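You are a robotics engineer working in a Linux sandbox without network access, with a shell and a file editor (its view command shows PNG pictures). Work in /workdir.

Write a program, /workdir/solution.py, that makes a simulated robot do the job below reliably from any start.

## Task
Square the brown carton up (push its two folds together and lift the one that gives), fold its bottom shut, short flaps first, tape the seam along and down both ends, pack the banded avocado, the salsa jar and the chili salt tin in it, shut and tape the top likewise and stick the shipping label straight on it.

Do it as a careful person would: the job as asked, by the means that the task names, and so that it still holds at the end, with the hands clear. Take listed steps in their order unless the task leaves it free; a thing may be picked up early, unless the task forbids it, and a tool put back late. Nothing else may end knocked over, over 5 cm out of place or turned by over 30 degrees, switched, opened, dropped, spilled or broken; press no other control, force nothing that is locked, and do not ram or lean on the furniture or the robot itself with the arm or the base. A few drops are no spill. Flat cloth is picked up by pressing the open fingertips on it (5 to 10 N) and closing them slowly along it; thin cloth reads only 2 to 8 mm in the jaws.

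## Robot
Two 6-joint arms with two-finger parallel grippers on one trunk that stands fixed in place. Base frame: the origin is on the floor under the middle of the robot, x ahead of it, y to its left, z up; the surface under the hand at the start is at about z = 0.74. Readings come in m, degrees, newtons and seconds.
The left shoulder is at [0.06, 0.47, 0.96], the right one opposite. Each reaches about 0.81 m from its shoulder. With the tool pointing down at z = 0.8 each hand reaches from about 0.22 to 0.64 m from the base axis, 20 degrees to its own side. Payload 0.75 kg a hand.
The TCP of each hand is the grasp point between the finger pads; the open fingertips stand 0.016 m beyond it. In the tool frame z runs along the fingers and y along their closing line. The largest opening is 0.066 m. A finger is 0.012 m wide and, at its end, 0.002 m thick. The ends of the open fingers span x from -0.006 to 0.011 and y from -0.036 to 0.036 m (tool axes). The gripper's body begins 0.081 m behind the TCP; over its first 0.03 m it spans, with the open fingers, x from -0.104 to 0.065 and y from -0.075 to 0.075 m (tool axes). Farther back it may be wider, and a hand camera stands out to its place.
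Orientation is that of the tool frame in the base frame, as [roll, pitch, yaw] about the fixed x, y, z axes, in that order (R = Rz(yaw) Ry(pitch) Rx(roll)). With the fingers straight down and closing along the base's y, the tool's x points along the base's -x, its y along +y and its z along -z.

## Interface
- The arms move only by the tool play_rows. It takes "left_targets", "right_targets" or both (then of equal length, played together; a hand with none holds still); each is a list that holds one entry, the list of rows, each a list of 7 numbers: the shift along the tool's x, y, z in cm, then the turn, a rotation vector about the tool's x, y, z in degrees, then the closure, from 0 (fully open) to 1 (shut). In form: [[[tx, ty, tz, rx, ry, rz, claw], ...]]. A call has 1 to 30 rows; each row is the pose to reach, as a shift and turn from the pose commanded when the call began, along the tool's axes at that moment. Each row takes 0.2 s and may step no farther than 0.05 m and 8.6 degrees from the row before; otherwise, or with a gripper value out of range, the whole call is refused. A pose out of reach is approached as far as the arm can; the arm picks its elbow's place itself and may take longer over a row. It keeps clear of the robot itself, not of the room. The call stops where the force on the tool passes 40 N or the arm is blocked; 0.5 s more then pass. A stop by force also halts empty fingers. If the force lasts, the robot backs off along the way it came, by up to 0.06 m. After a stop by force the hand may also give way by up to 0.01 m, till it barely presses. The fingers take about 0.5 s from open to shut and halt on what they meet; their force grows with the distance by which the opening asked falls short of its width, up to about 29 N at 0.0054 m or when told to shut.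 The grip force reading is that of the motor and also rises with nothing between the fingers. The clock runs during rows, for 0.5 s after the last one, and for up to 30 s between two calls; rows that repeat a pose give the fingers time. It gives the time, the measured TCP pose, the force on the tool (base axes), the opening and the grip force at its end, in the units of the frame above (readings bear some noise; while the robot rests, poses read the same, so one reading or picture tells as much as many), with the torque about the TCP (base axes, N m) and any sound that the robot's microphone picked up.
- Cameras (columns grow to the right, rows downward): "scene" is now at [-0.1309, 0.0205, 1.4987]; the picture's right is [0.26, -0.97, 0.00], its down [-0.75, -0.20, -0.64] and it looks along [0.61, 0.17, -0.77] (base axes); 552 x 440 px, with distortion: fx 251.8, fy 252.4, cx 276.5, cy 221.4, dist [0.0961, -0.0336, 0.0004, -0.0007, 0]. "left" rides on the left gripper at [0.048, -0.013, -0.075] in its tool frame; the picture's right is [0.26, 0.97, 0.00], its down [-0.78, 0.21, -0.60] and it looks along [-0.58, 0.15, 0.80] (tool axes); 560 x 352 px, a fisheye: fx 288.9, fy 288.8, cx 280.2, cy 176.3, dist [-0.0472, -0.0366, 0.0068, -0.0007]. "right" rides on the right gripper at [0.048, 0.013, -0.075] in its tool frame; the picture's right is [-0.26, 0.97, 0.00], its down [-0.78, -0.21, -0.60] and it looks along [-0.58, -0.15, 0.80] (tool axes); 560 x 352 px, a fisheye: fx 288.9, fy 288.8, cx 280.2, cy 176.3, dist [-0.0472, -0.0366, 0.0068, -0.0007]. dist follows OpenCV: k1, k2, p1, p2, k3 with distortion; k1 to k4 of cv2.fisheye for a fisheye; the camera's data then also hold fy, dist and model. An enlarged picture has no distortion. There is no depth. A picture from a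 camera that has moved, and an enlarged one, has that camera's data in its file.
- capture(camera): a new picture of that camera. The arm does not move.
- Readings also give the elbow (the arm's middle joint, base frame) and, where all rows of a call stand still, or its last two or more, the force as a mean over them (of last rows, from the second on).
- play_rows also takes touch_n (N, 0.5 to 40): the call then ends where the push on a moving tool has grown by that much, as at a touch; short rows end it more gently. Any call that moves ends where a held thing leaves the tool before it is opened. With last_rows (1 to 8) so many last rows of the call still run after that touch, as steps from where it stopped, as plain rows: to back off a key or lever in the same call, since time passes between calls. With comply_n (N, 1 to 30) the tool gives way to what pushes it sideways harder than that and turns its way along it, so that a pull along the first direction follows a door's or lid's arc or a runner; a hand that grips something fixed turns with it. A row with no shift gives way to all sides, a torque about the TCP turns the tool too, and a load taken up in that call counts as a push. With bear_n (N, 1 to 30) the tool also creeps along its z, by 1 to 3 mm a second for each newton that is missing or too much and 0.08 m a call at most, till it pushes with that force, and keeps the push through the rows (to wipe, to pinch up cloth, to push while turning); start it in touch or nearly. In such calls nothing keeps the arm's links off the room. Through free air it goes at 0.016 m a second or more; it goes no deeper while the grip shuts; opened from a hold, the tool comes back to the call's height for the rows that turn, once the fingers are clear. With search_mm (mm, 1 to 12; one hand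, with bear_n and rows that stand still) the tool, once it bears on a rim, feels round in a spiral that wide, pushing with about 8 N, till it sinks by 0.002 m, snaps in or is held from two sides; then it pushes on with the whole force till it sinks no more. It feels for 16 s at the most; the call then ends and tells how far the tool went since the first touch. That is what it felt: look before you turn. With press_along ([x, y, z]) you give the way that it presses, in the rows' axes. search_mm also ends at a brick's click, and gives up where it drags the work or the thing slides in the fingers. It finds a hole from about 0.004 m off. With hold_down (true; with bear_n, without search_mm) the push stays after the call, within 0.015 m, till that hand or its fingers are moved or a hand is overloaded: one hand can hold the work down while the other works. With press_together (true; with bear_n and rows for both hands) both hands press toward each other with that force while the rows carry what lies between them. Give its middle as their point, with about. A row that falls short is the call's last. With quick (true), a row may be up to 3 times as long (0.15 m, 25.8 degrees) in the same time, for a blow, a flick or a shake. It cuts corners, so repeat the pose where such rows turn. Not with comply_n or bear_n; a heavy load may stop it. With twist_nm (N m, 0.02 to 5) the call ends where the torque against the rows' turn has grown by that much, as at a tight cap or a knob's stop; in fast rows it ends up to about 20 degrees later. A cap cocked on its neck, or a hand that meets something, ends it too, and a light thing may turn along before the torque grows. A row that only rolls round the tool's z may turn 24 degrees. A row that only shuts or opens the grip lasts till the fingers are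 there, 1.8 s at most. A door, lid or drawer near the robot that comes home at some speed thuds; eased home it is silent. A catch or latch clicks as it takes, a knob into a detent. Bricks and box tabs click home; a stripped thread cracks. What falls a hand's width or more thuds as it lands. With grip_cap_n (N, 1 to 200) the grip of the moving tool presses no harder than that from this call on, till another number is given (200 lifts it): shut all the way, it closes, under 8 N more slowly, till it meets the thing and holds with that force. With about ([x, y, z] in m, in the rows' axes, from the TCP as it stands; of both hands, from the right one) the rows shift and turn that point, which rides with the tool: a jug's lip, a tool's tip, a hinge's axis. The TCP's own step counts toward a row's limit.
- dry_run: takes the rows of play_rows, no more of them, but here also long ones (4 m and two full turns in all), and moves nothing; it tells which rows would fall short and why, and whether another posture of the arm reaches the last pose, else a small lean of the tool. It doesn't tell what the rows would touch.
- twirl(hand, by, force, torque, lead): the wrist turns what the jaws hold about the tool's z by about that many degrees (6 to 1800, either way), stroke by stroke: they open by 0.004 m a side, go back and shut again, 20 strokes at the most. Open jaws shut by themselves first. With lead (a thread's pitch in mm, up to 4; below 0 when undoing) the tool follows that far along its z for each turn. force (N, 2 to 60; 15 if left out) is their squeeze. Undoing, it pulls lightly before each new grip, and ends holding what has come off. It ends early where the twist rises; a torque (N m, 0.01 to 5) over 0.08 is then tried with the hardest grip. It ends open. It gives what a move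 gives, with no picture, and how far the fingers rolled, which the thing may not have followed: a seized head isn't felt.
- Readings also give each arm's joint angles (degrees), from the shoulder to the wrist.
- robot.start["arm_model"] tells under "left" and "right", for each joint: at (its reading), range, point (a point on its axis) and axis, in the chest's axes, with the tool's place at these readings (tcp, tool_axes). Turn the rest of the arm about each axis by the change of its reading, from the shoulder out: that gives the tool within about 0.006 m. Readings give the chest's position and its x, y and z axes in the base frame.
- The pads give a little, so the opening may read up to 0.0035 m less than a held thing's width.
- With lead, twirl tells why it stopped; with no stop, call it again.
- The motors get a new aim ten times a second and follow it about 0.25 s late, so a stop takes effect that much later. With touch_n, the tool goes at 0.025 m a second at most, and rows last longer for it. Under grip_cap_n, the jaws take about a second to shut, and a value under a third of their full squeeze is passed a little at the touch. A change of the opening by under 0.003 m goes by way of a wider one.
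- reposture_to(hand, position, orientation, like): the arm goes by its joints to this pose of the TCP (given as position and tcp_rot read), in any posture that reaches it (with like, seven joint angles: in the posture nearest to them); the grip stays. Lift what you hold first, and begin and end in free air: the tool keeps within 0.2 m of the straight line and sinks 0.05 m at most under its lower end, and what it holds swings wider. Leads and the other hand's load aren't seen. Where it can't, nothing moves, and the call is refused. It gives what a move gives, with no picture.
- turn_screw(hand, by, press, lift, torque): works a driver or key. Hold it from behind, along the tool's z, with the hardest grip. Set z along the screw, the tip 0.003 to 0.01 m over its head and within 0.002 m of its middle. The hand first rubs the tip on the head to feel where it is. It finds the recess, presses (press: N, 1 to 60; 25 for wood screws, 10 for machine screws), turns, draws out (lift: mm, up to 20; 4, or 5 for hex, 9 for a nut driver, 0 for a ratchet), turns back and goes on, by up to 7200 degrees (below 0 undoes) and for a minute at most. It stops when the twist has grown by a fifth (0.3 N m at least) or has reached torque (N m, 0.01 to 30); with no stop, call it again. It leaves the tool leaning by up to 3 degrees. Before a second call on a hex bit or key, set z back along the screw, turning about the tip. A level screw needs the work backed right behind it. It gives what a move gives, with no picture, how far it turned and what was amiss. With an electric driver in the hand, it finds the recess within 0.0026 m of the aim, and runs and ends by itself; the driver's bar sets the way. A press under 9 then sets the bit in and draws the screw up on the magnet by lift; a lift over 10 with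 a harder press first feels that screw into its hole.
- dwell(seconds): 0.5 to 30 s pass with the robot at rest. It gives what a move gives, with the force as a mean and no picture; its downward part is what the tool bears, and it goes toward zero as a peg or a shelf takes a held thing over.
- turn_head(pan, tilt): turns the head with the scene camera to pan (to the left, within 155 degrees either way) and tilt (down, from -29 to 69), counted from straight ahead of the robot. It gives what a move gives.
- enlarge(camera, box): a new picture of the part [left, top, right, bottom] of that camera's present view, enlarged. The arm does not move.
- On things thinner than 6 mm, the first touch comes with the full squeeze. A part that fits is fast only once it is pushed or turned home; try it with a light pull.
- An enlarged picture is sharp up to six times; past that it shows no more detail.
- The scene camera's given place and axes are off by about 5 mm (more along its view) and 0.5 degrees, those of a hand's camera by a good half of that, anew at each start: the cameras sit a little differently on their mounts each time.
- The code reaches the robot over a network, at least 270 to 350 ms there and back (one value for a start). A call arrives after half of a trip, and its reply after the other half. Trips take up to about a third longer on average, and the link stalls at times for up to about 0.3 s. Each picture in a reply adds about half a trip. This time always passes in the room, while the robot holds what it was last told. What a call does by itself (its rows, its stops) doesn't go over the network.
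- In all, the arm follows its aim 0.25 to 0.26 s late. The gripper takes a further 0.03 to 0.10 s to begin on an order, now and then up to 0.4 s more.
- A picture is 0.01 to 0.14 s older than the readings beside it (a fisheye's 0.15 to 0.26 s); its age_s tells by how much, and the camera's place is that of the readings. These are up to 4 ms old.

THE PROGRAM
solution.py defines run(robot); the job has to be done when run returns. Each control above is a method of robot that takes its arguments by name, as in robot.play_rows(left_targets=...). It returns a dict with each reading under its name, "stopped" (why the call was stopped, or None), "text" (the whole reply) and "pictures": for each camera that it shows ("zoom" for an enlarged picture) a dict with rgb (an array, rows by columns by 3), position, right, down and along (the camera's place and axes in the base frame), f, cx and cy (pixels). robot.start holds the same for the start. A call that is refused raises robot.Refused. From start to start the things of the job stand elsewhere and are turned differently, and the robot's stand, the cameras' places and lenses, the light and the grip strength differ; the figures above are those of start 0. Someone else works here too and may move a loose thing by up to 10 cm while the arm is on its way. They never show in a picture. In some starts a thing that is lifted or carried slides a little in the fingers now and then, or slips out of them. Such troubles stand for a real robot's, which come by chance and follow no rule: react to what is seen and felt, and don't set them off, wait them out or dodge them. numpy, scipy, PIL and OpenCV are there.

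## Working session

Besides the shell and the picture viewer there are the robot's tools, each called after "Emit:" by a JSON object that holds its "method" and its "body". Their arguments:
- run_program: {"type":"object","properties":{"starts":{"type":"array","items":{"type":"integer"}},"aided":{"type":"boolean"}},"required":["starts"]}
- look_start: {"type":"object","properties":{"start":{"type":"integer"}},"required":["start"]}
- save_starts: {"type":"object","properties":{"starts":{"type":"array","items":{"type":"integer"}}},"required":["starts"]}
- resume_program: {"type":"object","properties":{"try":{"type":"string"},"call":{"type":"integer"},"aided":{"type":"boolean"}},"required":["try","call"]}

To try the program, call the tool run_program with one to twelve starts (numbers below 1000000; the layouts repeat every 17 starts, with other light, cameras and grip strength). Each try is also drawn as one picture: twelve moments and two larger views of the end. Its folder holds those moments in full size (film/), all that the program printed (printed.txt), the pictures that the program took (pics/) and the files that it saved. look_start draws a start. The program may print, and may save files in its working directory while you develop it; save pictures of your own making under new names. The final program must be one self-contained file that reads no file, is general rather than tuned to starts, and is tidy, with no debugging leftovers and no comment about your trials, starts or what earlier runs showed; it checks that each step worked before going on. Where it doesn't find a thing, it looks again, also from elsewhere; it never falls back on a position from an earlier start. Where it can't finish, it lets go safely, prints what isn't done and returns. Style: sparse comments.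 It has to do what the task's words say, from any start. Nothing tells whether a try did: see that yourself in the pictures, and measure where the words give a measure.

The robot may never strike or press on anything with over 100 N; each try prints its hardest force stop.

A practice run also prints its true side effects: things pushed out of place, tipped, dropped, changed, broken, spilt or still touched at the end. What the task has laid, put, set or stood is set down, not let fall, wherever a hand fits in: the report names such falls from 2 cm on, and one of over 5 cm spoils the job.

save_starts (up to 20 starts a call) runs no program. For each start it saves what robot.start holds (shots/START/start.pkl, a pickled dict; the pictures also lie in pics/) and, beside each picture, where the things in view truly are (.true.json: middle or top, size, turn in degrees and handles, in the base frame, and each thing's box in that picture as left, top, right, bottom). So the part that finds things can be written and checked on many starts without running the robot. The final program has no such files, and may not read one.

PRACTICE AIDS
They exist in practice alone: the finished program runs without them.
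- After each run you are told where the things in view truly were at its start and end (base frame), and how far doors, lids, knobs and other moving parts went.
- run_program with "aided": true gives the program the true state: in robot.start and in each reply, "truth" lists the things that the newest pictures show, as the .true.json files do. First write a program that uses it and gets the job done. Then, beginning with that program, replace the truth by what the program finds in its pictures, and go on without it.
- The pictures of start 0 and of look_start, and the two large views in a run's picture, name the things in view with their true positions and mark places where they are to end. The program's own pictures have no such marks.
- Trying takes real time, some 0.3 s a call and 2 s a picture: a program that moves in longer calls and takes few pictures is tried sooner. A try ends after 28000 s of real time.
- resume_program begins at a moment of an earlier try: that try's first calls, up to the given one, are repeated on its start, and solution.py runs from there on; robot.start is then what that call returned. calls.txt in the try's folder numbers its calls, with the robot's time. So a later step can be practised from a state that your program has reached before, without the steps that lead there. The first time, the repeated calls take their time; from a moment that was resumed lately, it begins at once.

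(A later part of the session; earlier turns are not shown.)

```bash
cd /workdir; cat src/70_flip.py src/90_job.py
```

```text
# ---------------------------------------------------------------- turning the carton

def resting_height(angle, foot=HALF_DEPTH + FLAP):
    """Height of the walls' middle when the carton leans by angle from standing on an end that is foot below."""
    return TABLE + foot * cos(angle) + HALF_WIDTH * sin(angle)


def carried(grasp, frames):
    """The hand's poses while the thing that it holds goes through the frames (origin, axes)."""
    (p, R), (c0, M0) = grasp[:2], frames[0]
    return [(c + M @ M0.T @ (p - c0), M @ M0.T @ R) for c, M in frames]


def carry_carton(scene, way, end, sink, **pace):
    """Carries the carton along way to rest as end; if it slips out it may have fallen back or on."""
    rig, start, (p0, R0) = scene.rig, scene.carton, scene.rig.goal('right')
    guesses = [end]
    if rig.gap('right') > 0.001 and rig.move(right=way, **pace):
        rig.shift('right', -Z * sink, step=0.004)
    else:
        p, R = rig.goal('right')
        guesses = [carton.placed(p + R @ R0.T @ (start.middle - p0), heading(R @ R0.T @ start.u)) for carton in (start, end)]
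    rig.release('right', 0.02 if end.lying else 0.03)
    scene.expect(max(guesses, key=lambda carton: carton.block().top))
    if end.lying:
        rig.shift('right', scene.carton.u * 0.05, step=0.01)
    rig.park('right')
    seen = [carton for carton in guesses if scene.expect(carton) and scene.sees_carton(reach=0.022, skew=5)]
    if not seen:
        raise Failed('the carton was not found after it was set down')
    scene.expect(max(seen, key=lambda carton: carton.score))


def lay_way(carton, place, swerve):
    """Round the far end to the right long flap, then with the carton to its side."""
    start = carton.middle
    p, R, *_ = at_tip(carton.at(END - 0.025, -WIDTH / 2 - 0.0015) * vec(1, 1, 0) + Z * (TABLE + 0.028),
                      tool(carton.yaw + 180, 57))
    frames = [(start, rz(carton.yaw))]
    for angle, part in ((4, 0), (12, 0.3), (25, 0.6), (45, 0.85), (60, 1), (75, 1), (90, 1)):
        c = (start + (place - start) * part) * vec(1, 1, 0) + Z * (resting_height(angle) + 0.012)
        frames.append((c, rz(carton.yaw + (-90 - carton.yaw) * part) @ turn(-X * angle)))
    before = p + R @ TIP - R[:, 2] * 0.042
    return [at_tip(before - carton.n * 0.06 + Z * 0.04, rz(-25) @ R, 0.024), at_tip(before, rz(-swerve) @ R)] \
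        + carried((p, R), frames)


def lay_on_side(scene, place):
    """Takes the upturned carton by the end of a long flap on which it stands, and lays it down, mouth to the robot."""
    rig = scene.rig
    for _ in range(5):
        carton = scene.carton
        way = easiest('right', [lay_way(carton, place, swerve) for swerve in (0, 5, 10, 15)], 8)
        rig.enter('left', [steady_pose(carton, 0.02)])
        rig.move(left=steady_pose(carton, 0, 12), step=0.006)
        rig.enter('right', way)
        rig.move(right=way[1], step=0.015)
        rig.settle('right')
        rig.move(right=(*way[2], None, -carton.u * 3), step=0.006)
        if rig.pinch('right') > 0.001 and norm(rig.lag('right')) < 0.012:
            rig.park('left')
            end = Carton(vec(place[0] - HALF_DEPTH, place[1], TABLE + HALF_WIDTH), -90, WALL + 0.001, lying=True)
            carry_carton(scene, way[3:], end, 0.012, step=0.015, swing=4)
        else:
            rig.release('right', 0.024)
            rig.move(right=way[1::-1], step=0.015)
            rig.park(*HANDS)
            scene.measure()
        if scene.carton.lying:
            return
    raise Failed('the carton could not be laid on its side')


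def stand_way(centre, yaw, place, foot, facing=WORK_YAW):
    """For the carton on its side: takes the upper flap that points to the robot and swings it upright."""
    u, v = rz(yaw)[:, 0], rz(yaw)[:, 1]
    hinge, way = centre - v * HALF_DEPTH + Z * (HALF_WIDTH - 0.002), []
    for angle in range(0, 91, 15):
        part, swing = min(1, angle / 30), rz((facing - yaw) * max(0, angle - 30) / 60)
        c = (centre + (place - centre) * part) * vec(1, 1, 0) + Z * (resting_height(90 - angle, foot) + 0.02 * part)
        R = tool(yaw + 90, 66 * (1 - angle / 90), -90)
        way.append(at_tip(c + swing @ (turn(-u * angle) @ (hinge - centre) - R[:, 2] * 0.025), swing @ R)[:2])
    return way


def stand_up(scene, place):
    """Stands the lying carton up at a place, with the end that faced the robot on top."""
    rig = scene.rig
    for _ in range(4):
        carton = scene.carton
        facing = WORK_YAW - np.clip(0.3 * carton.skew, -4, 0)
        way = stand_way(carton.middle, carton.yaw, place, carton.depth - HALF_DEPTH, facing)
        p, R = way[0]
        rig.enter('right', [(p - carton.n * 0.065 - Z * 0.004, R, JAWS)] + way)
        rig.move(right=(p - Z * 0.004,))
        rig.move(right=(p, R, 0), rows=5)
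        rig.move(right=(), rows=2)
        if rig.gap('right') > 0.001:
            end = Carton(place + Z * (TABLE + carton.depth), facing, carton.depth)
            end.skew = carton.skew - 5 * (carton.depth > WALL + 0.01)
            carry_carton(scene, way[1:], end, 0.017)
        else:
            rig.release('right')
            rig.shift('right', -carton.n * 0.065)
            rig.park('right')
            scene.measure(reach=0.025, skew=4)
        if not scene.carton.lying:
            return
    raise Failed('the carton could not be stood up')


def turn_bottom_up(scene):
    stand_up(scene, scene.work)


def turn_over(scene):
    """Leaves the carton on its taped bottom, far enough from the tray for the right hand to work in between."""
    lay_on_side(scene, vec(WORK_X, min(scene.work[1] - 0.01, -0.18), 0))
    stand_up(scene, vec(WORK_X, min(scene.work[1], scene.things['tray'].place[1] - 0.36), 0))


# ---------------------------------------------------------------- the job

STEPS = (('squaring the carton up', square_up), ('turning its bottom up', turn_bottom_up),
         ('folding the bottom', fold_bottom), ('taping the bottom', tape_bottom), ('turning the carton over', turn_over),
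         ('packing the goods', pack_goods), ('folding the top', fold_top), ('taping the top', tape_top),
         ('sticking the label on', stick_label))


def set_up(robot):
    rig = Rig(robot)
    for hand in HANDS:
        rig.reposture(hand, *PARK[hand])
    eye = Eye(rig)
    calibrate(rig, eye)
    scene = Scene(rig, eye)
    scene.survey()
    return scene


def stand_down(rig):
    """Puts back what the hands still hold and takes them clear, as far as that can be done."""
    for hand, arm in rig.arms.items():
        for action in (lambda: arm.put_back and arm.put_back(), lambda: rig.release(hand), lambda: rig.park(hand)):
            try:
                action()
            except (Failed, rig.robot.Refused) as trouble:
                print('While letting go:', trouble)


def run(robot):
    scene, done = None, 0
    try:
        scene = set_up(robot)
        for _, step in STEPS:
            step(scene)
            done += 1
    except (Failed, robot.Refused) as trouble:
        print(f'Stopped, since {trouble}. Not done:', ', '.join(name for name, _ in STEPS[done:]))
        if scene:
            stand_down(scene.rig)
```

```bash
cd /workdir; cat src/65_tape.py
```

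```text
# ---------------------------------------------------------------- the tape gun

GRIP, ROLLER, ROLLER_RADIUS = vec(-0.056, -0.0175, 0.001), vec(0.1415, -0.0505, 0), 0.012
GUN_BODY = np.vstack([lattice((-153, -33), (-28, -6), (-18, 18)), drum(55, (-29, 0, 29), 33.5, 7.5),
                      lattice((130, 153), (-62, -25), (-29, 29))])
GUN_HEIGHT, HANDLE = TABLE + 0.029, 0.0215
CANT = 1.5  # degrees by which the gun leans, so that pressing it down wedges its handle against the gripper


class Gun:
    """The gun in the right hand; its x runs from the handle to the roller, its z along the roll's axis."""

    def __init__(self, rig):
        self.rig = rig
        self.seat(tool(0, 52, 180).T, tool(0, 52, 180).T @ (Z * 0.004 - GRIP))

    def seat(self, axes, origin):
        """Takes the gun's axes and origin in the tool frame."""
        self.axes, self.origin, self.roller, self.grip = axes, origin, origin + axes @ ROLLER, -axes.T @ origin

    def carry(self):
        arm = self.rig.arms['right']
        arm.load, arm.lever = (0.3, self.origin + self.axes @ X * 0.02), self.roller
        arm.held = self.origin + GUN_BODY @ self.axes.T

    def fit(self, view):
        """Finds the gun's seat in the fingers from its red hub and the dark end of its roller."""
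        p, R = self.rig.pose('right')
        tone, size, grip = tones(view.rgb), view.metres_per_pixel(p), self.grip
        marks = ((tone[..., 1], 0.25, 37, (33.5, 7.5), 25), (-tone[..., 0], 0.4, 12, (141.5, -50.5), 27))

        def score(tried, scale):
            turns, total = Rotation.from_rotvec(tried[:, :3], degrees=True).as_matrix(), 0
            for image, step, radius, centre, height in marks:
                image, rings = cv2.GaussianBlur(image, (0, 0), 0.5 * scale / size), []
                for r in (max(1, radius - 1500 * scale), radius + 1500 * scale):
                    local = (drum(r, (height,), *centre) - grip) @ turns.transpose(0, 2, 1) + tried[:, None, 3:]
                    rings.append(sample(image, view.project(p + local @ (R @ self.axes).T)))
                total = total + np.tanh((rings[0] - rings[1]) / step).mean(1) / 2
            return total

        x, value = anneal(score, np.zeros(6), vec(0.7, 5, 0.5, 0.008, 0.001, 0.006),
                          (0.006, 0.005, 0.004, 0.003, 0.002, 0.0015, 0.0015))
        axes = self.axes @ turn(x[:3])
        self.seat(axes, self.axes @ x[3:] - axes @ grip)
        return value

    def pose(self, roller, travel, lean, push=None):
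        """The hand's pose with the roller at a place and the handle leaning back from the upright."""
        R = turn(-travel * CANT) @ np.c_[-Z, -travel, np.cross(Z, travel)] @ rz(-lean) @ self.axes.T
        return roller - R @ self.roller, R, 0, push


def gun_way(grip, yaw, axes):
    """Down to the grip of the lying gun; the hand turns a little off its line where the wrist would be at a limit."""
    ways = [[(grip + Z * 0.11, rz(yaw + off) @ axes.T), (grip + Z * 0.025, R), (grip, R)]
            for off in (0, 4, -4, 8, -8, 12, -12) for R in [rz(yaw + off) @ tool(0, 37, 180)]]
    return easiest('right', ways, 8)


def fetch_gun(scene):
    rig = scene.rig
    for _ in range(5):
        lying, gun = scene.find('tape gun'), Gun(rig)
        over, near, grasp = gun_way(lying.place + rz(lying.yaw) @ GRIP + Z * scene.gun_higher, lying.yaw, gun.axes)
        rig.enter('right', [(*over, JAWS), near, grasp])
        if not scene.moved('tape gun', 0.012):
            rig.move(right=(near[0] + Z * 0.02, near[1]), step=0.015)
            rig.settle('right')
            rig.move(right=grasp, step=0.01)
            rig.pinch('right')
            if rig.holds('right', HANDLE, 0.005):
                gun.carry()
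                rig.arms['right'].put_back = lambda: put_gun_down(scene, gun, lying.place, lying.yaw)
                rig.move(right=over, step=0.012)
                return gun
            rig.release('right')
            rig.move(right=over)
        rig.park('right')
    raise Failed('the tape gun could not be picked up')


def put_gun_down(scene, gun, centre, yaw):
    rig, lying = scene.rig, scene.things['tape gun']
    over, near, grasp = gun_way(centre + rz(yaw) @ np.maximum(gun.grip, vec(-1, -1, -0.002)), yaw, gun.axes)
    rig.enter('right', [over, near, grasp])
    rig.move(right=near, step=0.01)
    rig.arms['right'].unload()
    rig.move(right=(*grasp, None, -Z), step=0.004)
    rig.release('right')
    lying.place, lying.yaw = centre, yaw
    rig.move(right=[(near[0] + Z * 0.02,), over])
    rig.park('right')


def move_gun(scene, centre, yaw):
    for _ in range(4):
        try:
            return put_gun_down(scene, fetch_gun(scene), centre, yaw)
        except Slipped as slip:
            scene.lost('tape gun', slip)
    raise Failed('the tape gun keeps slipping out')


def gun_aside(scene):
    """Place and yaw for the gun well out of the way, or None if it is no nearer than that."""
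    place = vec(0.44, max(scene.rig.side + 0.115, -0.64), GUN_HEIGHT)
    return (place, 5) if scene.things['tape gun'].place[1] > place[1] + 0.025 else None


def tape_pose(gun, carton, along, up, lean, onward=0, down=0, across=0):
    """The roller's axis by along and up from the middle of the shut top, pushed toward the near end and down."""
    return gun.pose(carton.at(along, across, CARD + up), -carton.u, lean, -carton.u * onward - Z * down)


def tape_way(gun, carton, higher=0, lower=0):
    """The stages of the stroke; higher lifts its near half, lower sets the roller on the near end farther down."""
    r, F, leg = ROLLER_RADIUS, 8, np.interp(carton.depth, (WALL, WALL + FLAP), (0.05, 0.058))
    wall, top = END + r, r + higher
    stages = {'approach': [(wall + 0.025, -0.05, 15, 0, 0, -0.11), (wall + 0.025, -0.05, 15)],
              'set on': [(wall + 0.008, -0.048, 15), (wall, -0.036, 15, 10.5)],
              'far end': [(wall, 0.004, 15, 10.5), (wall, r + 0.012, 15, 3), (END - 0.018, r + 0.014, 14)],
              'far half': [(END - 0.02, r, 12, 0, F), (-0.01, r, 0, 1, F)],
              'near half': [(0.03 - END, top, -35, 0, F)],
              'edge': [(0.012 - END, top, -55, 0, F), (-END - 0.006, top, -60, 0, F), (-wall - 0.003, 0.008, -66, 0, 2),
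                       (-wall - 0.006 - lower / 2, -0.007 - lower, -66, 0, 1)],
              'near end': [(-wall, -0.011 - lower, -66, -F, 1), (-wall, -leg, -66, -F, 1)],
              'cut': [(-wall, -leg - 0.004, -38, -F, 1)],
              'leave': [(-wall - 0.035, -leg - 0.004, -38), (-wall - 0.035, 0.04, -30)]}
    return {name: [tape_pose(gun, carton, *step) for step in steps] for name, steps in stages.items()}


def steady_pose(carton, over=0, force=0):
    return at_tip(carton.at(0.005, 0.04, CARD + over), tool(carton.yaw - 62, 60, -90), 0, -Z * force)


def sight_gun(scene, gun):
    """Shows the upright gun to the head camera, since it settles in the fingers; tells whether it sits well."""
    rig, carton = scene.rig, scene.carton
    show = gun.pose(carton.at(0.104, -0.16) * vec(1, 1, 0) + Z * 0.89, rz(carton.yaw + 140)[:, 0], 0)
    rig.enter('right', sum(tape_way(gun, carton).values(), [show]))
    for _ in range(2):
        p, R = rig.pose('right')
        seen = gun.fit(scene.eye.look(p + R @ (gun.origin + gun.axes @ X * 0.03), 0.13)) > 0.6
        gun.carry()
        if seen and not -0.012 < gun.grip[2] < 0.011:
            scene.gun_higher = np.clip(scene.gun_higher - 0.004 * np.sign(gun.grip[2]), -0.004, 0.008)
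            return False
        if seen:
            return rig.holds('right', HANDLE, 0.005) and abs(gun.grip[0] - GRIP[0]) < 0.017
    return False


def roll_tape(rig, gun, carton, stage, higher):
    """Runs a stage of the stroke and tells whether the hand kept up; at the near end the roller may climb back on top."""
    step = 0.02 if stage in ('approach', 'leave') else 0.008
    free = rig.move(right=tape_way(gun, carton, higher)[stage], step=step, swing=4)
    for lower in (0.005, 0.01) if stage == 'near end' else ():
        if free and rig.lag('right')[2] < -0.005:
            again = tape_way(gun, carton, higher, lower)
            free = all(rig.move(right=way, step=step, swing=4) for way in (again['edge'][2:], again[stage]))
    return free and norm(rig.lag('right')) < 0.035


def run_tape(rig, gun, carton):
    """Up the far end, along the seam and down the near end; tells whether tape was heard to run all the way."""
    silent, higher = {'far end', 'far half', 'near end'}, 0
    for stage in tape_way(gun, carton) if hold_flaps_shut(rig, carton) else ():
        if stage == 'near half':
            higher, p = np.clip(0.001 - rig.lag('right')[2], 0, 0.006), rig.goal('left')[0]
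            rig.move(left=[(p + Z * 0.03,), (p + Z * 0.04 + carton.n * 0.2,)])
        if stage == 'edge':
            p, R, *_ = steady_pose(carton, 0.025)
            rig.move(left=[(p - R[:, 2] * vec(0.12, 0.12, 0) + Z * 0.02, R, 0), (p, R)])
            rig.move(left=steady_pose(carton, 0, 20), step=0.006)
        rig.sounds = []
        if not roll_tape(rig, gun, carton, stage, higher):
            rig.move(right=(rig.pose('right')[0] + Z * 0.04,), step=0.01)
            break
        if 'rip' in rig.sounds:
            silent.discard(stage)
    rig.shift('left', Z * 0.05)
    rig.park('left')
    return not silent


def tape_shows(scene):
    """Whether the tape shows all along the seam and down the near end."""
    carton = scene.carton
    view = scene.eye.look(carton.at(-0.02, 0, -0.02), 0.14)
    points = [carton.at(along, 0, CARD) for along in np.linspace(-0.096, 0.096, 13)] \
        + [carton.at(-END, 0, -down) for down in (0.009, 0.016, 0.023)]
    across = np.linspace(-0.015, 0.015, 7)[:, None] * carton.n
    seen = sample(tones(view.rgb), view.project(np.array(points)[:, None] + across)) - scene.wood
    return (np.median(seen[..., 1], 1) > 0.01).all()


def tape_seam(scene, rest):
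    """rest is the place and yaw at which the gun is laid down afterwards."""
    for _ in range(7):
        fold_flaps(scene)
        ran = astray = False
        try:
            gun = fetch_gun(scene)
            ran = sight_gun(scene, gun) and run_tape(scene.rig, gun, scene.carton)
            put_gun_down(scene, gun, *rest)
        except Slipped as slip:
            scene.lost('tape gun', slip)
            astray = True
        scene.measure(dict.fromkeys(FLAPS, 90))
        if ran and tape_shows(scene):
            try:
                return astray and move_gun(scene, *rest)
            except Failed as trouble:
                return print(f'The tape gun stays where it fell, since {trouble}.')
    raise Failed('the tape did not take')


def tape_bottom(scene):
    gun = scene.things['tape gun']
    tape_seam(scene, gun.place[1] > -0.5 and gun_aside(scene) or (gun.place, gun.yaw))


def tape_top(scene):
    tape_seam(scene, scene.gun_home)
```

```bash
cd /workdir; cat src/75_goods.py src/80_label.py src/dev.py; cat dev/t.py
```

```text
# ---------------------------------------------------------------- the goods

# rest: height of the thing's place over its floor; down: from there to the fingertips; slot: along, across, azimuth, tilt.
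Grasp = namedtuple('Grasp', 'rest down width force mass slot')
GRASPS = {'tin': Grasp(0.032, 0.009, 0.048, 15, 0.06, (-0.035, 0.037, 115, 25)),
          'avocado': Grasp(0.027, 0.002, 0.054, 9, 0.13, (-0.002, -0.021, -75, 25)),
          'jar': Grasp(0.066, 0.01, 0.044, 18, 0.15, (0.034, 0.036, 65, 25))}


def standing_ways(scene, name, place, yaw, tilt):
    """Ways down to a good at place on which the hand stays clear of the rest, each with its clearance in mm."""
    tip, blocks = place - Z * GRASPS[name].down, scene.obstacles(name) + [TABLE_TOP]
    for azimuth in (yaw, yaw + 180) if name == 'avocado' else range(0, 360, 20):
        R = tool(azimuth, tilt)
        way = [at_tip(tip + Z * up, R)[:2] for up in (0.07, 0.035, 0)]
        room = 1000 * clearance(np.vstack([hand_points(*pose) for pose in way]), blocks)
        if room > 3:
            yield room, way


def across_way(hand, a, b, height):
    """From over the pose a to over b; the hand turns the way round that its wrist allows."""
    ahead = heading((a[0] + b[0]) / 2 - SHOULDER[hand])
    by = wrap(heading(b[1][:, 2]) - ahead) - wrap(heading(a[1][:, 2]) - ahead)
    return [within_reach(hand, vec(*(a[0] + t * (b[0] - a[0]))[:2], height), rz(t * by) @ a[1]) for t in (0, 0.5, 1)], abs(by)


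def best_carry(scene, hand, name, tilt, targets, height):
    """The best ways down to the good, across at height and down to one of the targets, as (rating, pick, across, put)."""
    good, best = scene.things[name], (0, None, None, None)
    targets = [(room, put) for room, put in targets if ease(hand, put) > 4]
    for room, pick in standing_ways(scene, name, good.place, good.yaw, tilt) if targets else ():
        for space, put in targets if ease(hand, pick) > 4 else ():
            across, turned = across_way(hand, pick[0], put[0], height)
            rating = min(room, space, ease(hand, pick[::-1] + across + put), 15) - turned / 100
            best = max(best, (rating, pick, across, put), key=lambda option: option[0])
    return best


def packing_way(carton, name):
    """The hand enters in the middle between the short flaps and goes sideways only once it is past their edges."""
    grasp = GRASPS[name]
    along, across, azimuth, tilt = grasp.slot
    middle = FLAP * (sin(carton.flaps['near']) - sin(carton.flaps['far'])) / 2
    entry = carton.at(middle + 0.1 * sin(tilt) * cos(azimuth), across)
    slot = carton.at(along, across) * vec(1, 1, 0) + Z * (TABLE + max(0.008 + grasp.rest - grasp.down, 0.036))
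    R = tool(carton.yaw + azimuth, tilt)
    return [at_tip(tip, R)[:2] for tip in (entry + Z * 0.03, entry - Z * 0.016, slot)]


def plan_packing(scene, name):
    height = scene.carton.centre[2] + FLAP + 0.035 + GRASPS[name].rest
    return best_carry(scene, 'right', name, GRASPS[name].slot[3], [(15, packing_way(scene.carton, name))], height)


def plan_relay(scene, name):
    """The left hand's way with the good to a free spot from which the right hand can pack it."""
    good, tray, blocks = scene.things[name], scene.things['tray'].blocks()[0], scene.obstacles(name, 'tray')
    front = (tray.centre - np.abs(tray.axes) @ tray.half)[0] + 0.035
    spots = lattice((1000 * front, 480), (-80, 160), (1000 * TRAY_FLOOR,) * 2)[::2]
    for spot in sorted(spots, key=lambda spot: norm(spot[:2] - vec(0.33, 0.03))):
        if rim_distance(tray, spot) < good.radius * 0.7 + 0.012 or clearance(spot, blocks) < good.radius + 0.012:
            continue
        place = vec(*spot[:2], scene.floor(spot) + GRASPS[name].rest)
        for yaw in (90, 70, 110, 50, 30) if name == 'avocado' else (0,):
            trial = copy.copy(scene)
            trial.things = {**scene.things, name: copy.copy(good)}
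            trial.things[name].place, trial.things[name].yaw = place, yaw
            for tilt in (25, 40, 52) if plan_packing(trial, name)[0] > 7 else ():
                plan = best_carry(scene, 'left', name, tilt, standing_ways(scene, name, place + Z * 0.001, yaw, tilt),
                                  TABLE + 0.1 + GRASPS[name].rest)
                if plan[0] > 5:
                    return plan, trial.things[name]
    raise Failed(f'there is no way to bring the {name} to the carton')


def rim_distance(tray, spot):
    return abs((np.abs((spot - tray.centre) @ tray.axes) - tray.half)[:2].max() + 0.005)


def pick_up(scene, hand, name, pick, across, put):
    """Tells whether the good has arrived over the place for it."""
    rig, grasp = scene.rig, GRASPS[name]
    rig.enter(hand, [(*across[0], JAWS)] + pick + across + put)
    if scene.moved(name):
        return False
    rig.move(**{hand: pick[1]})
    rig.settle(hand)
    rig.move(**{hand: pick[2]}, step=0.007)
    rig.move(**{hand: (None, None, 0)}, rows=3, grip_cap_n=grasp.force)
    rig.move(**{hand: ()}, rows=5)
    if rig.holds(hand, grasp.width):
        rig.arms[hand].load = (grasp.mass, TIP)
        rig.arms[hand].put_back = lambda: rig.rise(hand) or rig.move(**{hand: across[:1] + pick}, step=0.012)
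        if rig.move(**{hand: pick[1]}, step=0.008) and rig.move(**{hand: across}, step=0.02, swing=5):
            return True
        rig.arms[hand].put_back()
    let_go(rig, hand, JAWS, pick[-2::-1])
    return False


def lower(rig, hand, put):
    """Tells whether the hand got all the way down."""
    rig.move(**{hand: put[:1]}, step=0.012)
    rig.settle(hand)
    return rig.move(**{hand: put[1:]}, step=0.006) and rig.lag(hand)[2] > -0.008


def let_go(rig, hand, gap, way):
    rig.release(hand, gap)
    rig.move(**{hand: way}, step=0.012, grip_cap_n=200)
    rig.rise(hand)


def relay(scene, name):
    (_, pick, across, put), laid = plan_relay(scene, name)
    if pick_up(scene, 'left', name, pick, across, put):
        lower(scene.rig, 'left', put)
        let_go(scene.rig, 'left', JAWS, put[-2::-1])
        scene.things[name] = laid


def lower_into_carton(scene, name):
    rig = scene.rig
    over = rig.goal('right')
    for attempt in range(3):
        put = packing_way(scene.measure(), name)
        if lower(rig, 'right', put) or attempt == 2:
            break
        rig.move(right=put[-2::-1] + [over], step=0.012)
    let_go(rig, 'right', min(JAWS, GRASPS[name].width + 0.012), put[-2::-1])


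def fell_in(scene, name):
    """Whether a good that has slipped out lies in the carton."""
    scene.look_for(name, scene.things[name].place, 0.2)
    carton = scene.measure()
    return carton.block().distance(vec(*scene.things[name].place[:2], carton.middle[2])) < 0


def pack(scene, name):
    for _ in range(7):
        scene.find(name)
        rating, *ways = plan_packing(scene, name)
        try:
            if rating < 4:
                relay(scene, name)
            elif pick_up(scene, 'right', name, *ways):
                return lower_into_carton(scene, name)
        except Slipped as slip:
            scene.lost(name, slip)
            if fell_in(scene, name):
                return
        scene.rig.park(*HANDS)
    raise Failed(f'the {name} could not be packed')


def pack_goods(scene):
    for name in GOODS:
        pack(scene, name)
        scene.things[name].place = None
    scene.rig.park('right')


# ---------------------------------------------------------------- the label

LABEL_LENGTH, LABEL_WIDTH, LABEL_BITE, LABEL_ACROSS = 0.114, 0.076, 0.014, 0.022


def label_way(label, carton, roll, swerve, slip=np.zeros(3)):
    """To the end of the label in the feeder and to the camera; then its free end touches down and the fingers swing round it."""
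    grasp, show, laying = (R @ turn(Y * swerve) for R in (tool(label.yaw, 65, roll), tool(-75, 80, roll + 35),
                                                          tool(carton.yaw, 63, roll)))
    along, end = rz(label.yaw)[:, 0], carton.at(LABEL_LENGTH / 2, LABEL_ACROSS, CARD) - laying @ slip
    bite = label.place - along * (LABEL_LENGTH / 2 - LABEL_BITE)
    arc = ((39, 0.092, 0.03), (39, 0.092, 0.012), (36, 0.092, 0), (25, 0.093, 0), (13, 0.094, 0), (3, 0.094, 0))
    return [at_tip(bite - along * 0.04 + Z * 0.01, grasp, 0.024), at_tip(bite, grasp), at_tip(vec(WORK_X, -0.03, 0.95), show)] \
        + [at_tip(end + (Z * sin(a) - carton.u * cos(a)) * r + Z * over, laying) for a, r, over in arc]


def label_seat(view, p, R, swerve):
    """The hand's swerve from the label's length and the label's slip in the fingers, from the edges of the held end."""
    level, size = cv2.morphologyEx(tones(view.rgb)[..., 0], cv2.MORPH_CLOSE, np.ones((13, 13))), view.metres_per_pixel(p)
    edges = [(X * side * x - Z * LABEL_BITE, -Z) for side in (-1, 1) for x in np.linspace(0.016, 0.036, 8)] \
        + [(X * side * LABEL_WIDTH / 2 + Z * z, X * side) for side in (-1, 1) for z in np.linspace(-0.012, 0.014, 8)]
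    points, normals = np.array(edges).transpose(1, 0, 2)

    def score(tried, scale):
        image = cv2.GaussianBlur(level, (0, 0), 0.5 * scale / size)
        turns = Rotation.from_rotvec(tried[:, :1] * Y, degrees=True).as_matrix()
        inner, outer = (sample(image, view.project(p + ((points + normals * s) @ turns + tried[:, None, 1:] + TIP) @ R.T))
                        for s in (-scale, scale))
        return np.tanh((inner - outer) / 0.4).mean(1)

    x, value = anneal(score, vec(swerve, 0, 0, 0), vec(6, 0.004, 0.0004, 0.003), (0.003, 0.002, 0.0015, 0.001, 0.001))
    return value, x[0], x[1:]


def take_label(scene):
    """Pinches the end that stands out of the feeder and draws the label off; gives the way on which to lay it."""
    rig, carton = scene.rig, scene.carton
    for _ in range(4):
        label = scene.find('label')
        roll, swerve = max(((roll, swerve) for swerve in (0, 6, -6, 12, -12, 18, -18) for roll in (-90, 90)),
                           key=lambda hold: min(8, ease('left', label_way(label, carton, *hold))))
        way = label_way(label, carton, roll, swerve)
        rig.enter('left', way)
        rig.settle('left')
        rig.move(left=way[1], step=0.008)
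        rig.settle('left')
        p, back = way[1][0] + Z * 0.005, -rz(label.yaw)[:, 0]
        rig.move(left=(p, None, 0.011), rows=4)
        rig.pinch('left')
        rig.move(left=[(p + back * b + Z * up,) for b, up in ((0.02, 0.002), (0.06, 0.012), (0.1, 0.03), (0.1, 0.08))]
                 + way[2:3], step=0.01)
        value, *seat = label_seat(scene.eye.look(rig.tip('left'), 0.08), *rig.pose('left'), swerve)
        if value > 0.45:
            return label_way(label, carton, roll, *seat)[3:]
        if not scene.look_for('label', label.place, 0.12):
            return way[3:]
        rig.park('left')
    raise Failed('the label could not be taken from the feeder')


def stick_label(scene):
    rig, carton = scene.rig, scene.measure()
    way, R = take_label(scene), tool(carton.yaw + 110, 30)
    rig.move(left=way[:2], step=0.02)
    rig.settle('left')
    rig.move(left=way[2:], step=0.005)
    rig.enter('right', [at_tip(carton.at(along, LABEL_ACROSS, 0.02), R, 0) for along in (0, 0.05, -0.05)])
    rig.settle('right')
    rig.feel('right', -Z, 5, 0.04)
    p = rig.goal('right')[0]

    def dab(*places):
        for along in places:
            down = p + carton.u * along
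            rig.move(right=[(rig.goal('right')[0] + Z * 0.01,), (down + Z * 0.01,), (down, None, None, -Z * 5)], rows=2)

    dab(0.017, 0.034, 0.05, 0)
    rig.move(left=(rig.goal('left')[0] + Z * 0.003, None, 0.008), rows=4)
    rig.shift('left', -carton.u * 0.036, step=0.004)
    rig.shift('left', Z * 0.05 - carton.u * 0.03)
    rig.park('left')
    dab(-0.017, -0.034, -0.05)
    rig.shift('right', Z * 0.02, step=0.01)
    rig.park('right')
    carton = scene.measure()
    label = Thing('label', carton.centre[2] + CARD, [(cuboid((-57, 57), (-38, 38), (0,)), 'white', 1)], 180)
    label.search(scene.eye.look(carton.centre, 0.15), scene.wood, carton.centre, 0.05)
    if label.score < 0.4 or abs(wrap(label.yaw - carton.yaw, 180)) > 15:
        raise Failed('the label does not lie straight on the carton')

# ================= development only
import pickle, os, copy, time, traceback
np.set_printoptions(precision=4,suppress=True,linewidth=170)
LOG=open('log.txt','w') if os.environ.get('OFFLINE') is None else None
def fm(v,n=0,k=1): return '('+','.join('%.*f'%(n,x*k) for x in v)+')'
def mm(v): return fm(v,0,1000)
def log(*a): print(*a,file=LOG,flush=True)
DRY=False; TRUTH={}; MEM={}; NCALL=[0]; SC=[None]; PICS=True
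_call=Rig.call
def call(self,name,**args):
    r=_call(self,name,**args); NCALL[0]+=1
    if 'truth' in r:
        [TRUTH.pop(k) for k in list(TRUTH) if 'carton' in k]; TRUTH.update({t['name']:t for t in r['truth']})
    t=[l[:150] for l in r['text'].split('\n') if l.strip() and not l.startswith(('left_','right_','time','chest','head','right joints','left joints')) and 'truth' not in l and not l.startswith('stops so far')]
    if t and name not in('enlarge','capture'): log('   #%d'%NCALL[0],*t[:3])
    if 'left_position' in r: pickle.dump((name,args,{k:v for k,v in r.items() if k not in('pictures',)},{h:(a.q,a.aim,a.drag,a.trim,a.push,a.offset,a.goal) for h,a in self.arms.items()},NCALL[0]),open('hist.pkl','ab'))
    return r
Rig.call=call
def smark(name,sc,**extra):
    rig,eye=sc.rig,sc.eye
    st={k:v for k,v in rig.__dict__.items() if k not in('robot','tallest')}; st['reply']={k:v for k,v in rig.reply.items() if k!='pictures'}; st['arms']={h:dict(a.__dict__) for h,a in rig.arms.items()}
    pickle.dump((st,eye.correction,eye.whole,[],NCALL[0],dict(TRUTH)),open('mark_%s.pkl'%name,'wb'))
    extra.update(work=sc.work,gun_home=sc.gun_home,gun=None)
    pickle.dump((sc.wood,{n:(t.place,t.yaw,t.height) for n,t in sc.things.items()},sc.carton and sc.carton.__dict__,extra),open('scene_%s.pkl'%name,'wb'))
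    log('MARK',name,'call',NCALL[0],'t %.0f'%rig.reply['time_s'],time.strftime('%H:%M:%S'))
def sresume(robot,run,name):
    st,corr,whole,more,n,T=pickle.load(open('/workdir/runs/%s/mark_%s.pkl'%(run,name),'rb'))
    rig=Rig.__new__(Rig); A={h:Arm(h) for h in HANDS}
    for h in HANDS: A[h].__dict__.update(st['arms'][h])
    rig.robot=robot; rig.sounds=[]; rig.tallest=TABLE_TOP; rig.side=-.68; rig.__dict__.update(st); rig.arms=A; eye=Eye.__new__(Eye); eye.rig=rig; eye.correction=corr; eye.whole=whole; NCALL[0]=n; TRUTH.update(T)
    f='/workdir/runs/%s/scene_%s.pkl'%(run,name)
    if not os.path.exists(f): sc=Scene(rig,eye); sc.survey(); return sc
    sc=Scene.__new__(Scene); sc.rig,sc.eye,sc.things,sc.carton=rig,eye,known_things(),None
    sc.wood,T,C,extra=pickle.load(open(f,'rb')); MEM.update(extra); sc.work,sc.gun_home,sc.gun=extra.get('work'),extra.get('gun_home'),None
    sc.gun_higher=0; sc.gun_home=sc.gun_home or T['tape gun'][:2]
    for a in A.values(): a.put_back=None
    for n,t in sc.things.items(): t.place,t.yaw,t.height=T[n]
    if C: sc.carton=Carton(0,0,0); sc.carton.__dict__.update(C); sc.expect(sc.carton)
    SC[0]=sc
    return sc
def tr(n): return TRUTH.get(n)
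def angles():
    s=''
    for n,t in TRUTH.items():
        if n=='brown carton': s='C%s y%.0f t%.0f'%(mm(t['centre']),t['yaw'],t['tilt'])+s
        elif n.endswith('wall'):
            if 'w=' not in s: s+=' w=%.0f'%(180-t['now'] if 'back' in n else t['now'])
        elif n.endswith('flap') and abs(t['now'])>1.5: s+=' %s%s=%.0f'%(n.split()[2][0].replace('b','k'),n.split()[3][0],t['now'])
    return s
def brief(rig,tag='',hands=HANDS):
    log(tag,*[h[0]+mm(rig.tip(h))+'e'+mm(rig.pose(h)[0]-rig.goal(h)[0])+'F'+fm(rig.force(h)) for h in hands],angles())
def away(rig):
    rig.call('turn_head',pan=-100,tilt=-25); rig.call('capture',camera='scene')
def shot(eye,name,p,r=0.15):
    if DRY: return
    v=eye.look(np.array(p,float),r); cv2.imwrite('s_%s.png'%name,(255*(v.rgb[...,::-1]/255)**.75).astype(np.uint8)); return v
def handshot(rig,h,name):
    p=rig.call('capture',camera=h)['pictures'][h]; cv2.imwrite('s_%s.png'%name,p['rgb'][...,::-1]); return p
def guntrue(R0):
    t=tr('red tape gun'); c=vec(*t['centre']); h=vec(*t['handles'][0])-c
    def f(v):
        R=turn(v)@R0
        return np.r_[(R@vec(-0.093,-0.0175,0)-h)*1000,np.degrees(np.arccos(min(1,R[2,2])))-t['tilt'],v*.05]
    return c,turn(least_squares(f,np.zeros(3)).x)@R0
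def gunlog(rig,gun,tag,k=None):
    p,R=rig.pose('right'); RG=R@gun.axes; x=(); f=(lambda P:mm(P)) if k is None else (lambda P:mm((P-k.centre-Z*CARD)@np.c_[k.u,k.n,Z]))
    if tr('red tape gun') and not DRY:
        c,Rt=guntrue(RG); x=('true',f(c+Rt@ROLLER),'dR',fm(rotvec(RG.T@Rt)),'grip',mm(Rt.T@(p-c)))
    log(tag,'goal',f(rig.goal('right')[0]+rig.goal('right')[1]@gun.roller),'est',f(p+R@gun.roller),*x,'F',fm(rig.force('right')),'g%.1f'%(rig.gap('right')*1000),angles())
TN={'tray':'goods tray','avocado':'banded avocado','jar':'salsa jar','tin':'chili salt tin','label':'shipping label','tape gun':'red tape gun','flat carton':'brown carton'}
def klog(k):
    l,r=tr('brown carton left wall'),tr('brown carton right wall'); e=''
    if l and r and not DRY:
        l,r=vec(*l['centre']),vec(*r['centre']); e='err%s y%+.1f'%(mm((k.centre-(rz(k.yaw)@turn(X*90*k.lying))[:,2]*.051-(l+r)/2)[:2]),wrap(k.yaw-heading(r-l),180))
    log('  carton',mm(k.centre),'y%.1f s%.1f'%(k.yaw,k.skew),fm(list(k.flaps.values())),'%.2f'%k.score,e,'|',angles().partition(' t')[2][2:])
def glog(tag,n,k=None):
    t=tr(TN[n]); log('  ',tag,n,'none' if not t else (mm(vec(*t['centre']) if k is None else (vec(*t['centre'])-k.centre*vec(1,1,0))@rz(k.yaw)),'y%.0f t%.0f'%(t['yaw'],t['tilt'])))
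def run(robot): job(robot)
```

```bash
cd /workdir; cat src/60_flaps.py src/40_sight.py; cat tmp/data.py tmp/e.py; cat dryall.sh mk.sh
```

```text
# ---------------------------------------------------------------- the flaps

UNDERSIDE = vec(0.012, 0, -0.004)


def start_short_flap(rig, carton, name):
    """A finger's sloping back presses on the edge and draws the flap in, which also squares the walls."""
    R = tool(heading(-carton.hinge(name)[1]), 38, -90 if name == 'far' else 90)
    beyond = -carton.hinge(name)[1] * 0.019 - Z * 0.009

    def pose(angle, over=0, force=0):
        return at_tip(carton.on_flap(name, angle, FLAP)[0] + beyond + Z * over, R, 0, -Z * force)

    rig.enter('right', [pose(0, 0.02), pose(45)])
    rig.settle('right')
    rig.move(right=[pose(0, 0.003)] + [pose(a, 0, 6) for a in range(5, 46, 10)], step=0.008)
    rig.move(right=[pose(30, 0.004), pose(15, 0.015)], step=0.01)
    rig.rise('right')


def short_flap_pose(carton, hand, holding, angle, off=0, force=0):
    """The left hand's shut fingers on the near flap, or the right hand's far finger on the far one."""
    if hand == 'left':
        swerve = np.clip(carton.yaw + 35, 0, 12)
        point, normal = carton.on_flap('near', angle, 0.04 if holding else 0.044, off + 0.002)
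        return at_tip(point, tool(carton.yaw - swerve, 47), 0, -normal * force)
    point, normal = carton.on_flap('far', angle, 0.063 if holding else 0.048, off + 0.002)
    point = point - carton.u * JAWS / 2 - carton.n * (0.031 if holding else 0.012)
    return at_tip(point, tool(carton.yaw + 90, 3, 180), JAWS, -normal * force)


def press_short_flaps(rig, carton, holding):
    """Each hand folds one flap and takes the other's push; when holding, the right fingers end astride both edges."""
    first = dict(left=carton.flaps['near'], right=carton.flaps['far'])
    for h in HANDS:
        rig.enter(h, [short_flap_pose(carton, h, holding, a, off) for a, off in ((first[h], 0.012), (105, 0))])
    rig.settle(*HANDS)
    angles = np.linspace(min(first.values()), 104, 9)
    rig.move(**{h: [short_flap_pose(carton, h, holding, max(first[h], a * gain), 0, min(5, a / 18)) for a in angles]
                for h, gain in zip(HANDS, (1.04, 1))}, step=0.008)
    leaving = HANDS[:1] if holding else HANDS
    rig.call('dwell', seconds=0.5 if holding else 5)
    rig.move(**{h: [short_flap_pose(carton, h, holding, a, off) for a, off in ((85, 0.004), (60, 0.008), (45, 0.015))]
                for h in leaving}, step=0.01)
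    carton.flaps.update(dict.fromkeys(('near', 'far'), 98 if holding else 64))
    rig.park(*leaving)


def edge_pose(carton, hand, angle, over=0, force=0):
    """The finger's underside lies on a long flap's edge and pins the carton down while it drags the flap in."""
    point = carton.on_flap(hand, angle, FLAP)[0] + Z * over
    along, swerve = (-0.052, 25) if hand == 'left' else (0, 0)
    R = tool(heading(carton.hinge(hand)[1]) + swerve, np.interp(angle, (60, 90), (62, 57)))
    contact = UNDERSIDE + Z * np.interp(angle, (44, 90), (0, 0.026))
    return point + carton.u * along - R @ contact, R, 0, -Z * force


def fold_long_flap(rig, carton, hand, to, back=0):
    """back keeps the fingertips farther from the other flap's edge, on which they can wedge."""
    carton, first = copy.copy(carton), carton.flaps[hand]
    carton.centre = carton.centre - carton.hinge(hand)[1] * back
    rig.enter(hand, [edge_pose(carton, hand, first, 0.02)] + [edge_pose(carton, hand, a) for a in (0, 45, 90)])
    rig.settle(hand)
    rig.move(**{hand: [edge_pose(carton, hand, a, 0, 6) for a in np.linspace(first, to, 7)]}, step=0.007)


def leave_long_flap(rig, carton, hand):
    rig.call('dwell', seconds=12)
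    rig.move(**{hand: [edge_pose(carton, hand, a, 0.004) for a in (75, 60, 45)] + [edge_pose(carton, hand, 40, 0.02)]},
             step=0.008)
    rig.rise(hand)
    carton.flaps[hand] = 48


def fold_first_long_flap(scene):
    """The right hand keeps the short flaps down meanwhile, or the long one would jam on their edges."""
    rig, carton = scene.rig, scene.carton
    press_short_flaps(rig, carton, True)
    held = scene.fitted(carton, 0.008, 1, dict(near=60), dict(far=60)).lowest('near', 'far') > 80
    carton.flaps.update(dict.fromkeys(('near', 'far'), 86 if held else 60))
    if held:
        fold_long_flap(rig, carton, 'left', 58)
        rig.rise('right')
        rig.move(left=[edge_pose(carton, 'left', a, 0, 8) for a in (68, 79, 90)], step=0.007)
        leave_long_flap(rig, carton, 'left')


def slide_carton(rig, carton, place, yaw):
    """Takes the standing carton by its right long flap and draws it to a place."""
    point = carton.on_flap('right', carton.flaps['right'], 0.035, -CARD / 2)[0]
    goal = vec(*place[:2], carton.centre[2])
    grasp = at_tip(point, tool(carton.yaw, 10))
    way = carried(grasp, [(carton.centre, rz(carton.yaw)), (goal, rz(yaw))])
    rig.enter('right', [(grasp[0] + Z * 0.05, grasp[1], 0.04)] + way)
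    rig.settle('right')
    rig.move(right=way[0], step=0.012)
    if rig.pinch('right') > 0.001:
        rig.move(right=way[1], step=0.01, swing=2)
        rig.settle('right')
        carton.centre, carton.yaw = goal, yaw
    rig.release('right', 0.03)
    rig.park('right')


def hold_flaps_shut(rig, carton):
    R = tool(carton.yaw - 20, 45)
    rig.enter('left', [at_tip(carton.at(-0.06, 0, 0.065), R, JAWS), at_tip(carton.at(-0.06), R)])
    rig.settle('left')
    return rig.move(left=at_tip(carton.at(-0.06, 0, 0.007), R, JAWS, -Z * 15), step=0.006) and rig.lag('left')[2] > -0.012


def fold_flaps(scene):
    """Short flaps first; all four spring half way back until they are held and taped."""
    rig, carton = scene.rig, scene.carton
        before, astray = dict(carton.flaps), max(norm((carton.centre - scene.work)[:2]) / 0.02, abs(carton.yaw - WORK_YAW) / 8)
        if carton.lowest(*FLAPS) > 38:
            return
        if carton.flaps['left'] > 25:
            hand = 'right' if carton.flaps['left'] > 38 else 'left'
            fold_long_flap(rig, carton, hand, 90, 0.003 * (tried % 3) * (carton.flaps[hand] > 15))
            leave_long_flap(rig, carton, hand)
        elif astray > 1 + tried / 6 and carton.skew > -5:
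            slide_carton(rig, carton, scene.work, WORK_YAW)
        elif carton.lowest('near', 'far') < 45:
            press_short_flaps(rig, carton, False)
            carton.skew /= 2
        else:
            fold_first_long_flap(scene)
        rig.park(*HANDS)
        scene.measure(before)
    raise Failed('the flaps did not stay folded')


def fold_bottom(scene):
    for name in ('far', 'near'):
        start_short_flap(scene.rig, scene.carton, name)
        scene.rig.park('right')
        scene.carton.flaps[name], scene.carton.skew = 20, scene.carton.skew * 0.7
        scene.measure(skew=4)
    fold_flaps(scene)


def fold_top(scene):
    scene.measure()
    fold_flaps(scene)


# ---------------------------------------------------------------- finding things by their colours

# Bounds of brightness, red over green and green over blue, as logarithms relative to the table's wood.
TONES = {'card': ((-0.1, 0.44), (-0.135, -0.05), (-0.26, -0.04)),
         'tray': ((-0.2, 0.9), (-0.25, -0.11), (-0.32, 0)),
         'yellow': ((-0.9, 0.8), (-0.2, 0.3), (0.42, 4)),
         'gold': ((-0.9, 0.7), (-0.26, -0.02), (-0.05, 0.5)),
         'salsa': ((-3, -0.2), (0.2, 1.5), (-0.4, 0.6)),
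         'peel': ((-3, -0.2), (-0.8, -0.23), (-0.36, 0.7)),
         'red': ((-2, 0.4), (0.45, 3), (-0.7, -0.05)),
         'tape': ((-1.6, 0.3), (0.05, 0.35), (0.2, 1.1)),
         'white': ((0.35, 2), (-0.42, -0.19), (-0.62, -0.28)),
         'slate': ((-3, 0), (-0.8, -0.24), (-1, -0.4)),
         'shade': ((-3, -0.05), (-0.3, 0.2), (-0.4, 0.3))}


def tones(rgb):
    level = np.log(cv2.GaussianBlur(rgb, (0, 0), 0.8) + 8)
    return np.stack([level.mean(-1), level[..., 0] - level[..., 1], level[..., 1] - level[..., 2]], -1)


def wood_tone(view):
    """The table is the most strongly coloured of the large surfaces in front of the robot."""
    seen = sample(tones(view.rgb), view.project(lattice((300, 620), (-620, 320), (740, 740))))
    colour = seen[:, 1] + seen[:, 2]
    low, high = np.percentile(colour, (60, 88))
    return np.median(seen[(colour > low) & (colour < high)], 0)


def likeness(view, wood, name):
    low, high = np.array(TONES[name]).T + wood
    tone = tones(view.rgb)
    return np.clip(np.minimum(tone - low, high - tone) / vec(0.2, 0.04, 0.08) + 0.5, 0, 1).min(-1).astype(np.float32)


def cuboid(*spans):
    return np.stack(np.meshgrid(*spans), -1).reshape(-1, 3) / 1000


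def drum(radius, heights, x=0, y=0, arc=range(0, 360, 15)):
    return np.array([(x + radius * cos(a), y + radius * sin(a), z) for a in arc for z in heights]) / 1000


class Thing:
    """Something that lies on the table, made of convex parts (corners, tone, weight) about its place."""

    def __init__(self, name, height, parts, period=360):
        self.name, self.height, self.parts, self.period = name, height, parts, period
        self.radius = max(np.linalg.norm(corners, axis=1).max() for corners, _, weight in parts if weight)
        self.place, self.yaw, self.score = None, 0, 0

    def blocks(self):
        blocks = []
        for corners, _, _ in self.parts:
            low, high = np.r_[corners.min(0)[:2], TABLE - self.place[2]], corners.max(0)
            size = high - low + 0.004
            blocks.append(Block(self.place + rz(self.yaw) @ (low + high) / 2, rz(self.yaw), size,
                                size[:2].min() / 2 if len(corners) > 8 else 0.004))
        return blocks

    def match(self, view, wood, near, reach, yaws, pitch):
        """Tries every place within reach of near and every yaw; the parts must show and stand out from round them."""
        near, rim = vec(near[0], near[1], self.height), max(2, int(0.008 / pitch))
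        half = int(1.2 * self.radius / pitch) + rim + 2
        ticks = np.arange(-half - int(reach / pitch), half + int(reach / pitch) + 1) * pitch
        pixels = view.project(near + np.stack(np.meshgrid(ticks, ticks, 0.0), -1)[:, :, 0])
        parts = [part for part in self.parts if part[2]]
        plans = {tone: sample(likeness(view, wood, tone), pixels, cv2.BORDER_CONSTANT) for _, tone, _ in parts}
        self.score = -1
        for yaw in yaws:
            total = 0
            for corners, tone, weight in parts:
                outline = (view.lift(view.project(near + corners @ rz(yaw).T), self.height) - near)[:, :2] / pitch + half
                inside = np.zeros((2 * half + 1,) * 2, np.uint8)
                cv2.fillConvexPoly(inside, cv2.convexHull(np.int32(outline * 16)), 255, cv2.LINE_AA, 4)
                ring = cv2.dilate(inside, cv2.getStructuringElement(cv2.MORPH_ELLIPSE, (2 * rim + 1,) * 2)) - inside
                kernel = np.float32(inside / inside.sum() - 0.7 * ring / ring.sum())
                total = total + weight * cv2.matchTemplate(plans[tone], kernel, cv2.TM_CCORR)
            _, score, _, (i, j) = cv2.minMaxLoc(total)
            if score > self.score:
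                self.score, self.yaw, self.place = score, wrap(yaw), near + vec(ticks[i + half], ticks[j + half], 0)

    def search(self, view, wood, near, reach):
        self.match(view, wood, near, reach, np.arange(0, self.period, min(15, 1 / self.radius)), self.radius / 30 + 0.001)

    def refine(self, view, wood):
        for reach, steps in ((0.012, np.arange(-12, 13, 3)), (0.004, np.arange(-2, 2.1, 0.5))):
            self.match(view, wood, self.place, reach, self.yaw + (steps if self.period > 1 else vec(0)),
                       min(0.001, self.radius / 80))


def egg():
    """The avocado, with its widest section at x = 0."""
    rings = [((47 if a < 90 else 36) * cos(a), 27 * sin(a)) for a in range(0, 181, 15)]
    return np.array([(x, r * cos(a), r * sin(a)) for x, r in rings for a in range(0, 360, 20)]) / 1000


GOODS = ('tin', 'avocado', 'jar')
TRAY_FLOOR, LABEL_HEIGHT = TABLE + 0.005, TABLE + 0.075


def known_things():
    return {thing.name: thing for thing in (
        Thing('flat carton', TABLE + 0.01, [(cuboid((-170, 170), (-120, 120), (0,)), 'card', 0.85)]
              + [(cuboid((-33, -26), (52 * s, 118 * s), (0,)), 'shade', 0.075) for s in (-1, 1)]),
        Thing('tray', TABLE + 0.013, [(cuboid((-100, 100), (-80, 80), (-8, 0)), 'tray', 1)], 180),
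        Thing('avocado', TRAY_FLOOR + 0.027, [(egg(), 'peel', 1.2), (cuboid((-6, 6), (-14, 14), (25,)), 'peel', -0.15)]),
        Thing('jar', TRAY_FLOOR + 0.066, [(drum(21.5, (0,)), 'gold', 0.8), (drum(22, (-32,)), 'yellow', -0.5),
                                          (drum(24, (-19, -24), arc=range(150, 221, 10)), 'salsa', 0.4),
                                          (drum(25, (-14,)), 'salsa', 0)], 1),
        Thing('tin', TRAY_FLOOR + 0.032, [(drum(24, (-32, 0)), 'yellow', 1)], 1),
        Thing('label', LABEL_HEIGHT, [(cuboid((-57, 57), (-38, 38), (0,)), 'white', 0.7),
                                      (cuboid((-31, 82), (-60, 60), (-70, 0)), 'slate', 0.3)]),
        Thing('tape gun', TABLE + 0.029, [(cuboid((-153, -33), (-28.5, -6.5), (-18, 18)), 'red', 0.45),
                                          (drum(36, (25,), 33.5, 7.5), 'red', 0.35),
                                          (drum(55, (-24, 24), 33.5, 7.5), 'tape', 0.2),
                                          (cuboid((85, 153), (-62, -25), (-29, 29)), 'slate', 0)]))}
exec(open('/workdir/tmp/u2.py').read())
def truth(s):
    T={}
    for f in glob.glob('/workdir/shots/%d/pics/*.true.json'%(s%17)): T.update({t['name']:t for t in json.load(open(f))['things']})
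    for d in ('030_start%d'%(s%17),'063_start%d'%(s%17+17)):
        for f in glob.glob('/workdir/runs/%s/mark_*.pkl'%d): T={**pickle.load(open(f,'rb'))[5],**T} if len(pickle.load(open(f,'rb')))>5 else T
    G={9:(.421,-.494,4),10:(.421,-.6,24),11:(.395,-.406,26),12:(.446,-.469,0),13:(.519,-.506,7),14:(.443,-.361,18),15:(.421,-.516,25),16:(.426,-.591,14),5:(.497,-.593,16),6:(.447,-.459,16),7:(.427,-.574,16)}
    if s%17 in G: g=G[s%17]; T['red tape gun']=dict(centre=[g[0],g[1],.769],yaw=g[2])
    if 'brown carton' not in T and 'brown carton inside' in T:
        t=T['brown carton inside']; T['brown carton']=dict(centre=vec(*t['top'][:2],.742)+rz(t['yaw'])[:,1]*.045,yaw=t['yaw'])
    return T
def pics(s,c=True):
    d='063_start%d'%s; F=sorted(glob.glob('/workdir/runs/%s/pics/*zoom.png'%d))[17:]; k=corr(d) if c else np.zeros(6)
    return dict(zip(('L','M','R','tray','label','gun','flat'),[view(f,k) for f in F]))
def zoom(d,call,c=np.zeros(6)):
    "the enlarged picture of that call of a try"
    E=[int(l.split()[0]) for l in open('/workdir/runs/%s/calls.txt'%d) if l.strip().endswith('enlarge')]
    F=sorted(glob.glob('/workdir/runs/%s/pics/*zoom.png'%d),key=lambda f:int(f.split('/')[-1].split('_')[0])); E=E[-len(F):]
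    return view(F[E.index(call)],c)
def sub(f,a,b,c=1):
    f=f if '/' in f else __import__('glob').glob('/workdir/src/%s*'%f)[0]
    s=open(f).read(); assert s.count(a)>=1,(f,a); open(f,'w').write(s.replace(a,b) if c==0 else s.replace(a,b,c))
def cut(f,a,b,new):
    f=f if '/' in f else __import__('glob').glob('/workdir/src/%s*'%f)[0]
    s=open(f).read(); i=s.index(a); j=s.index(b,i) if b else len(s); open(f,'w').write(s[:i]+new+s[j:])
#!/bin/bash
cd /workdir; ./mk.sh; L=${@:-$(seq 0 16)}; echo $L | tr ' ' '\n' | xargs -P2 -n1 sh -c 'python3 dry.py $0 > tmp/dry_$0.txt 2>&1'; for i in $L; do cat tmp/dry_$i.txt; done | cut -c1-220 | sed 's/commands<//'
#!/bin/bash
cd /workdir; cat src/[0-9]*.py src/dev.py dev/aid.py > tmp/sol.py; cat tmp/sol.py ${1:-dev/t.py} > solution.py; python3 -m py_compile solution.py && python3 -m pyflakes solution.py 2>/dev/null | grep -v redefinition | head
```

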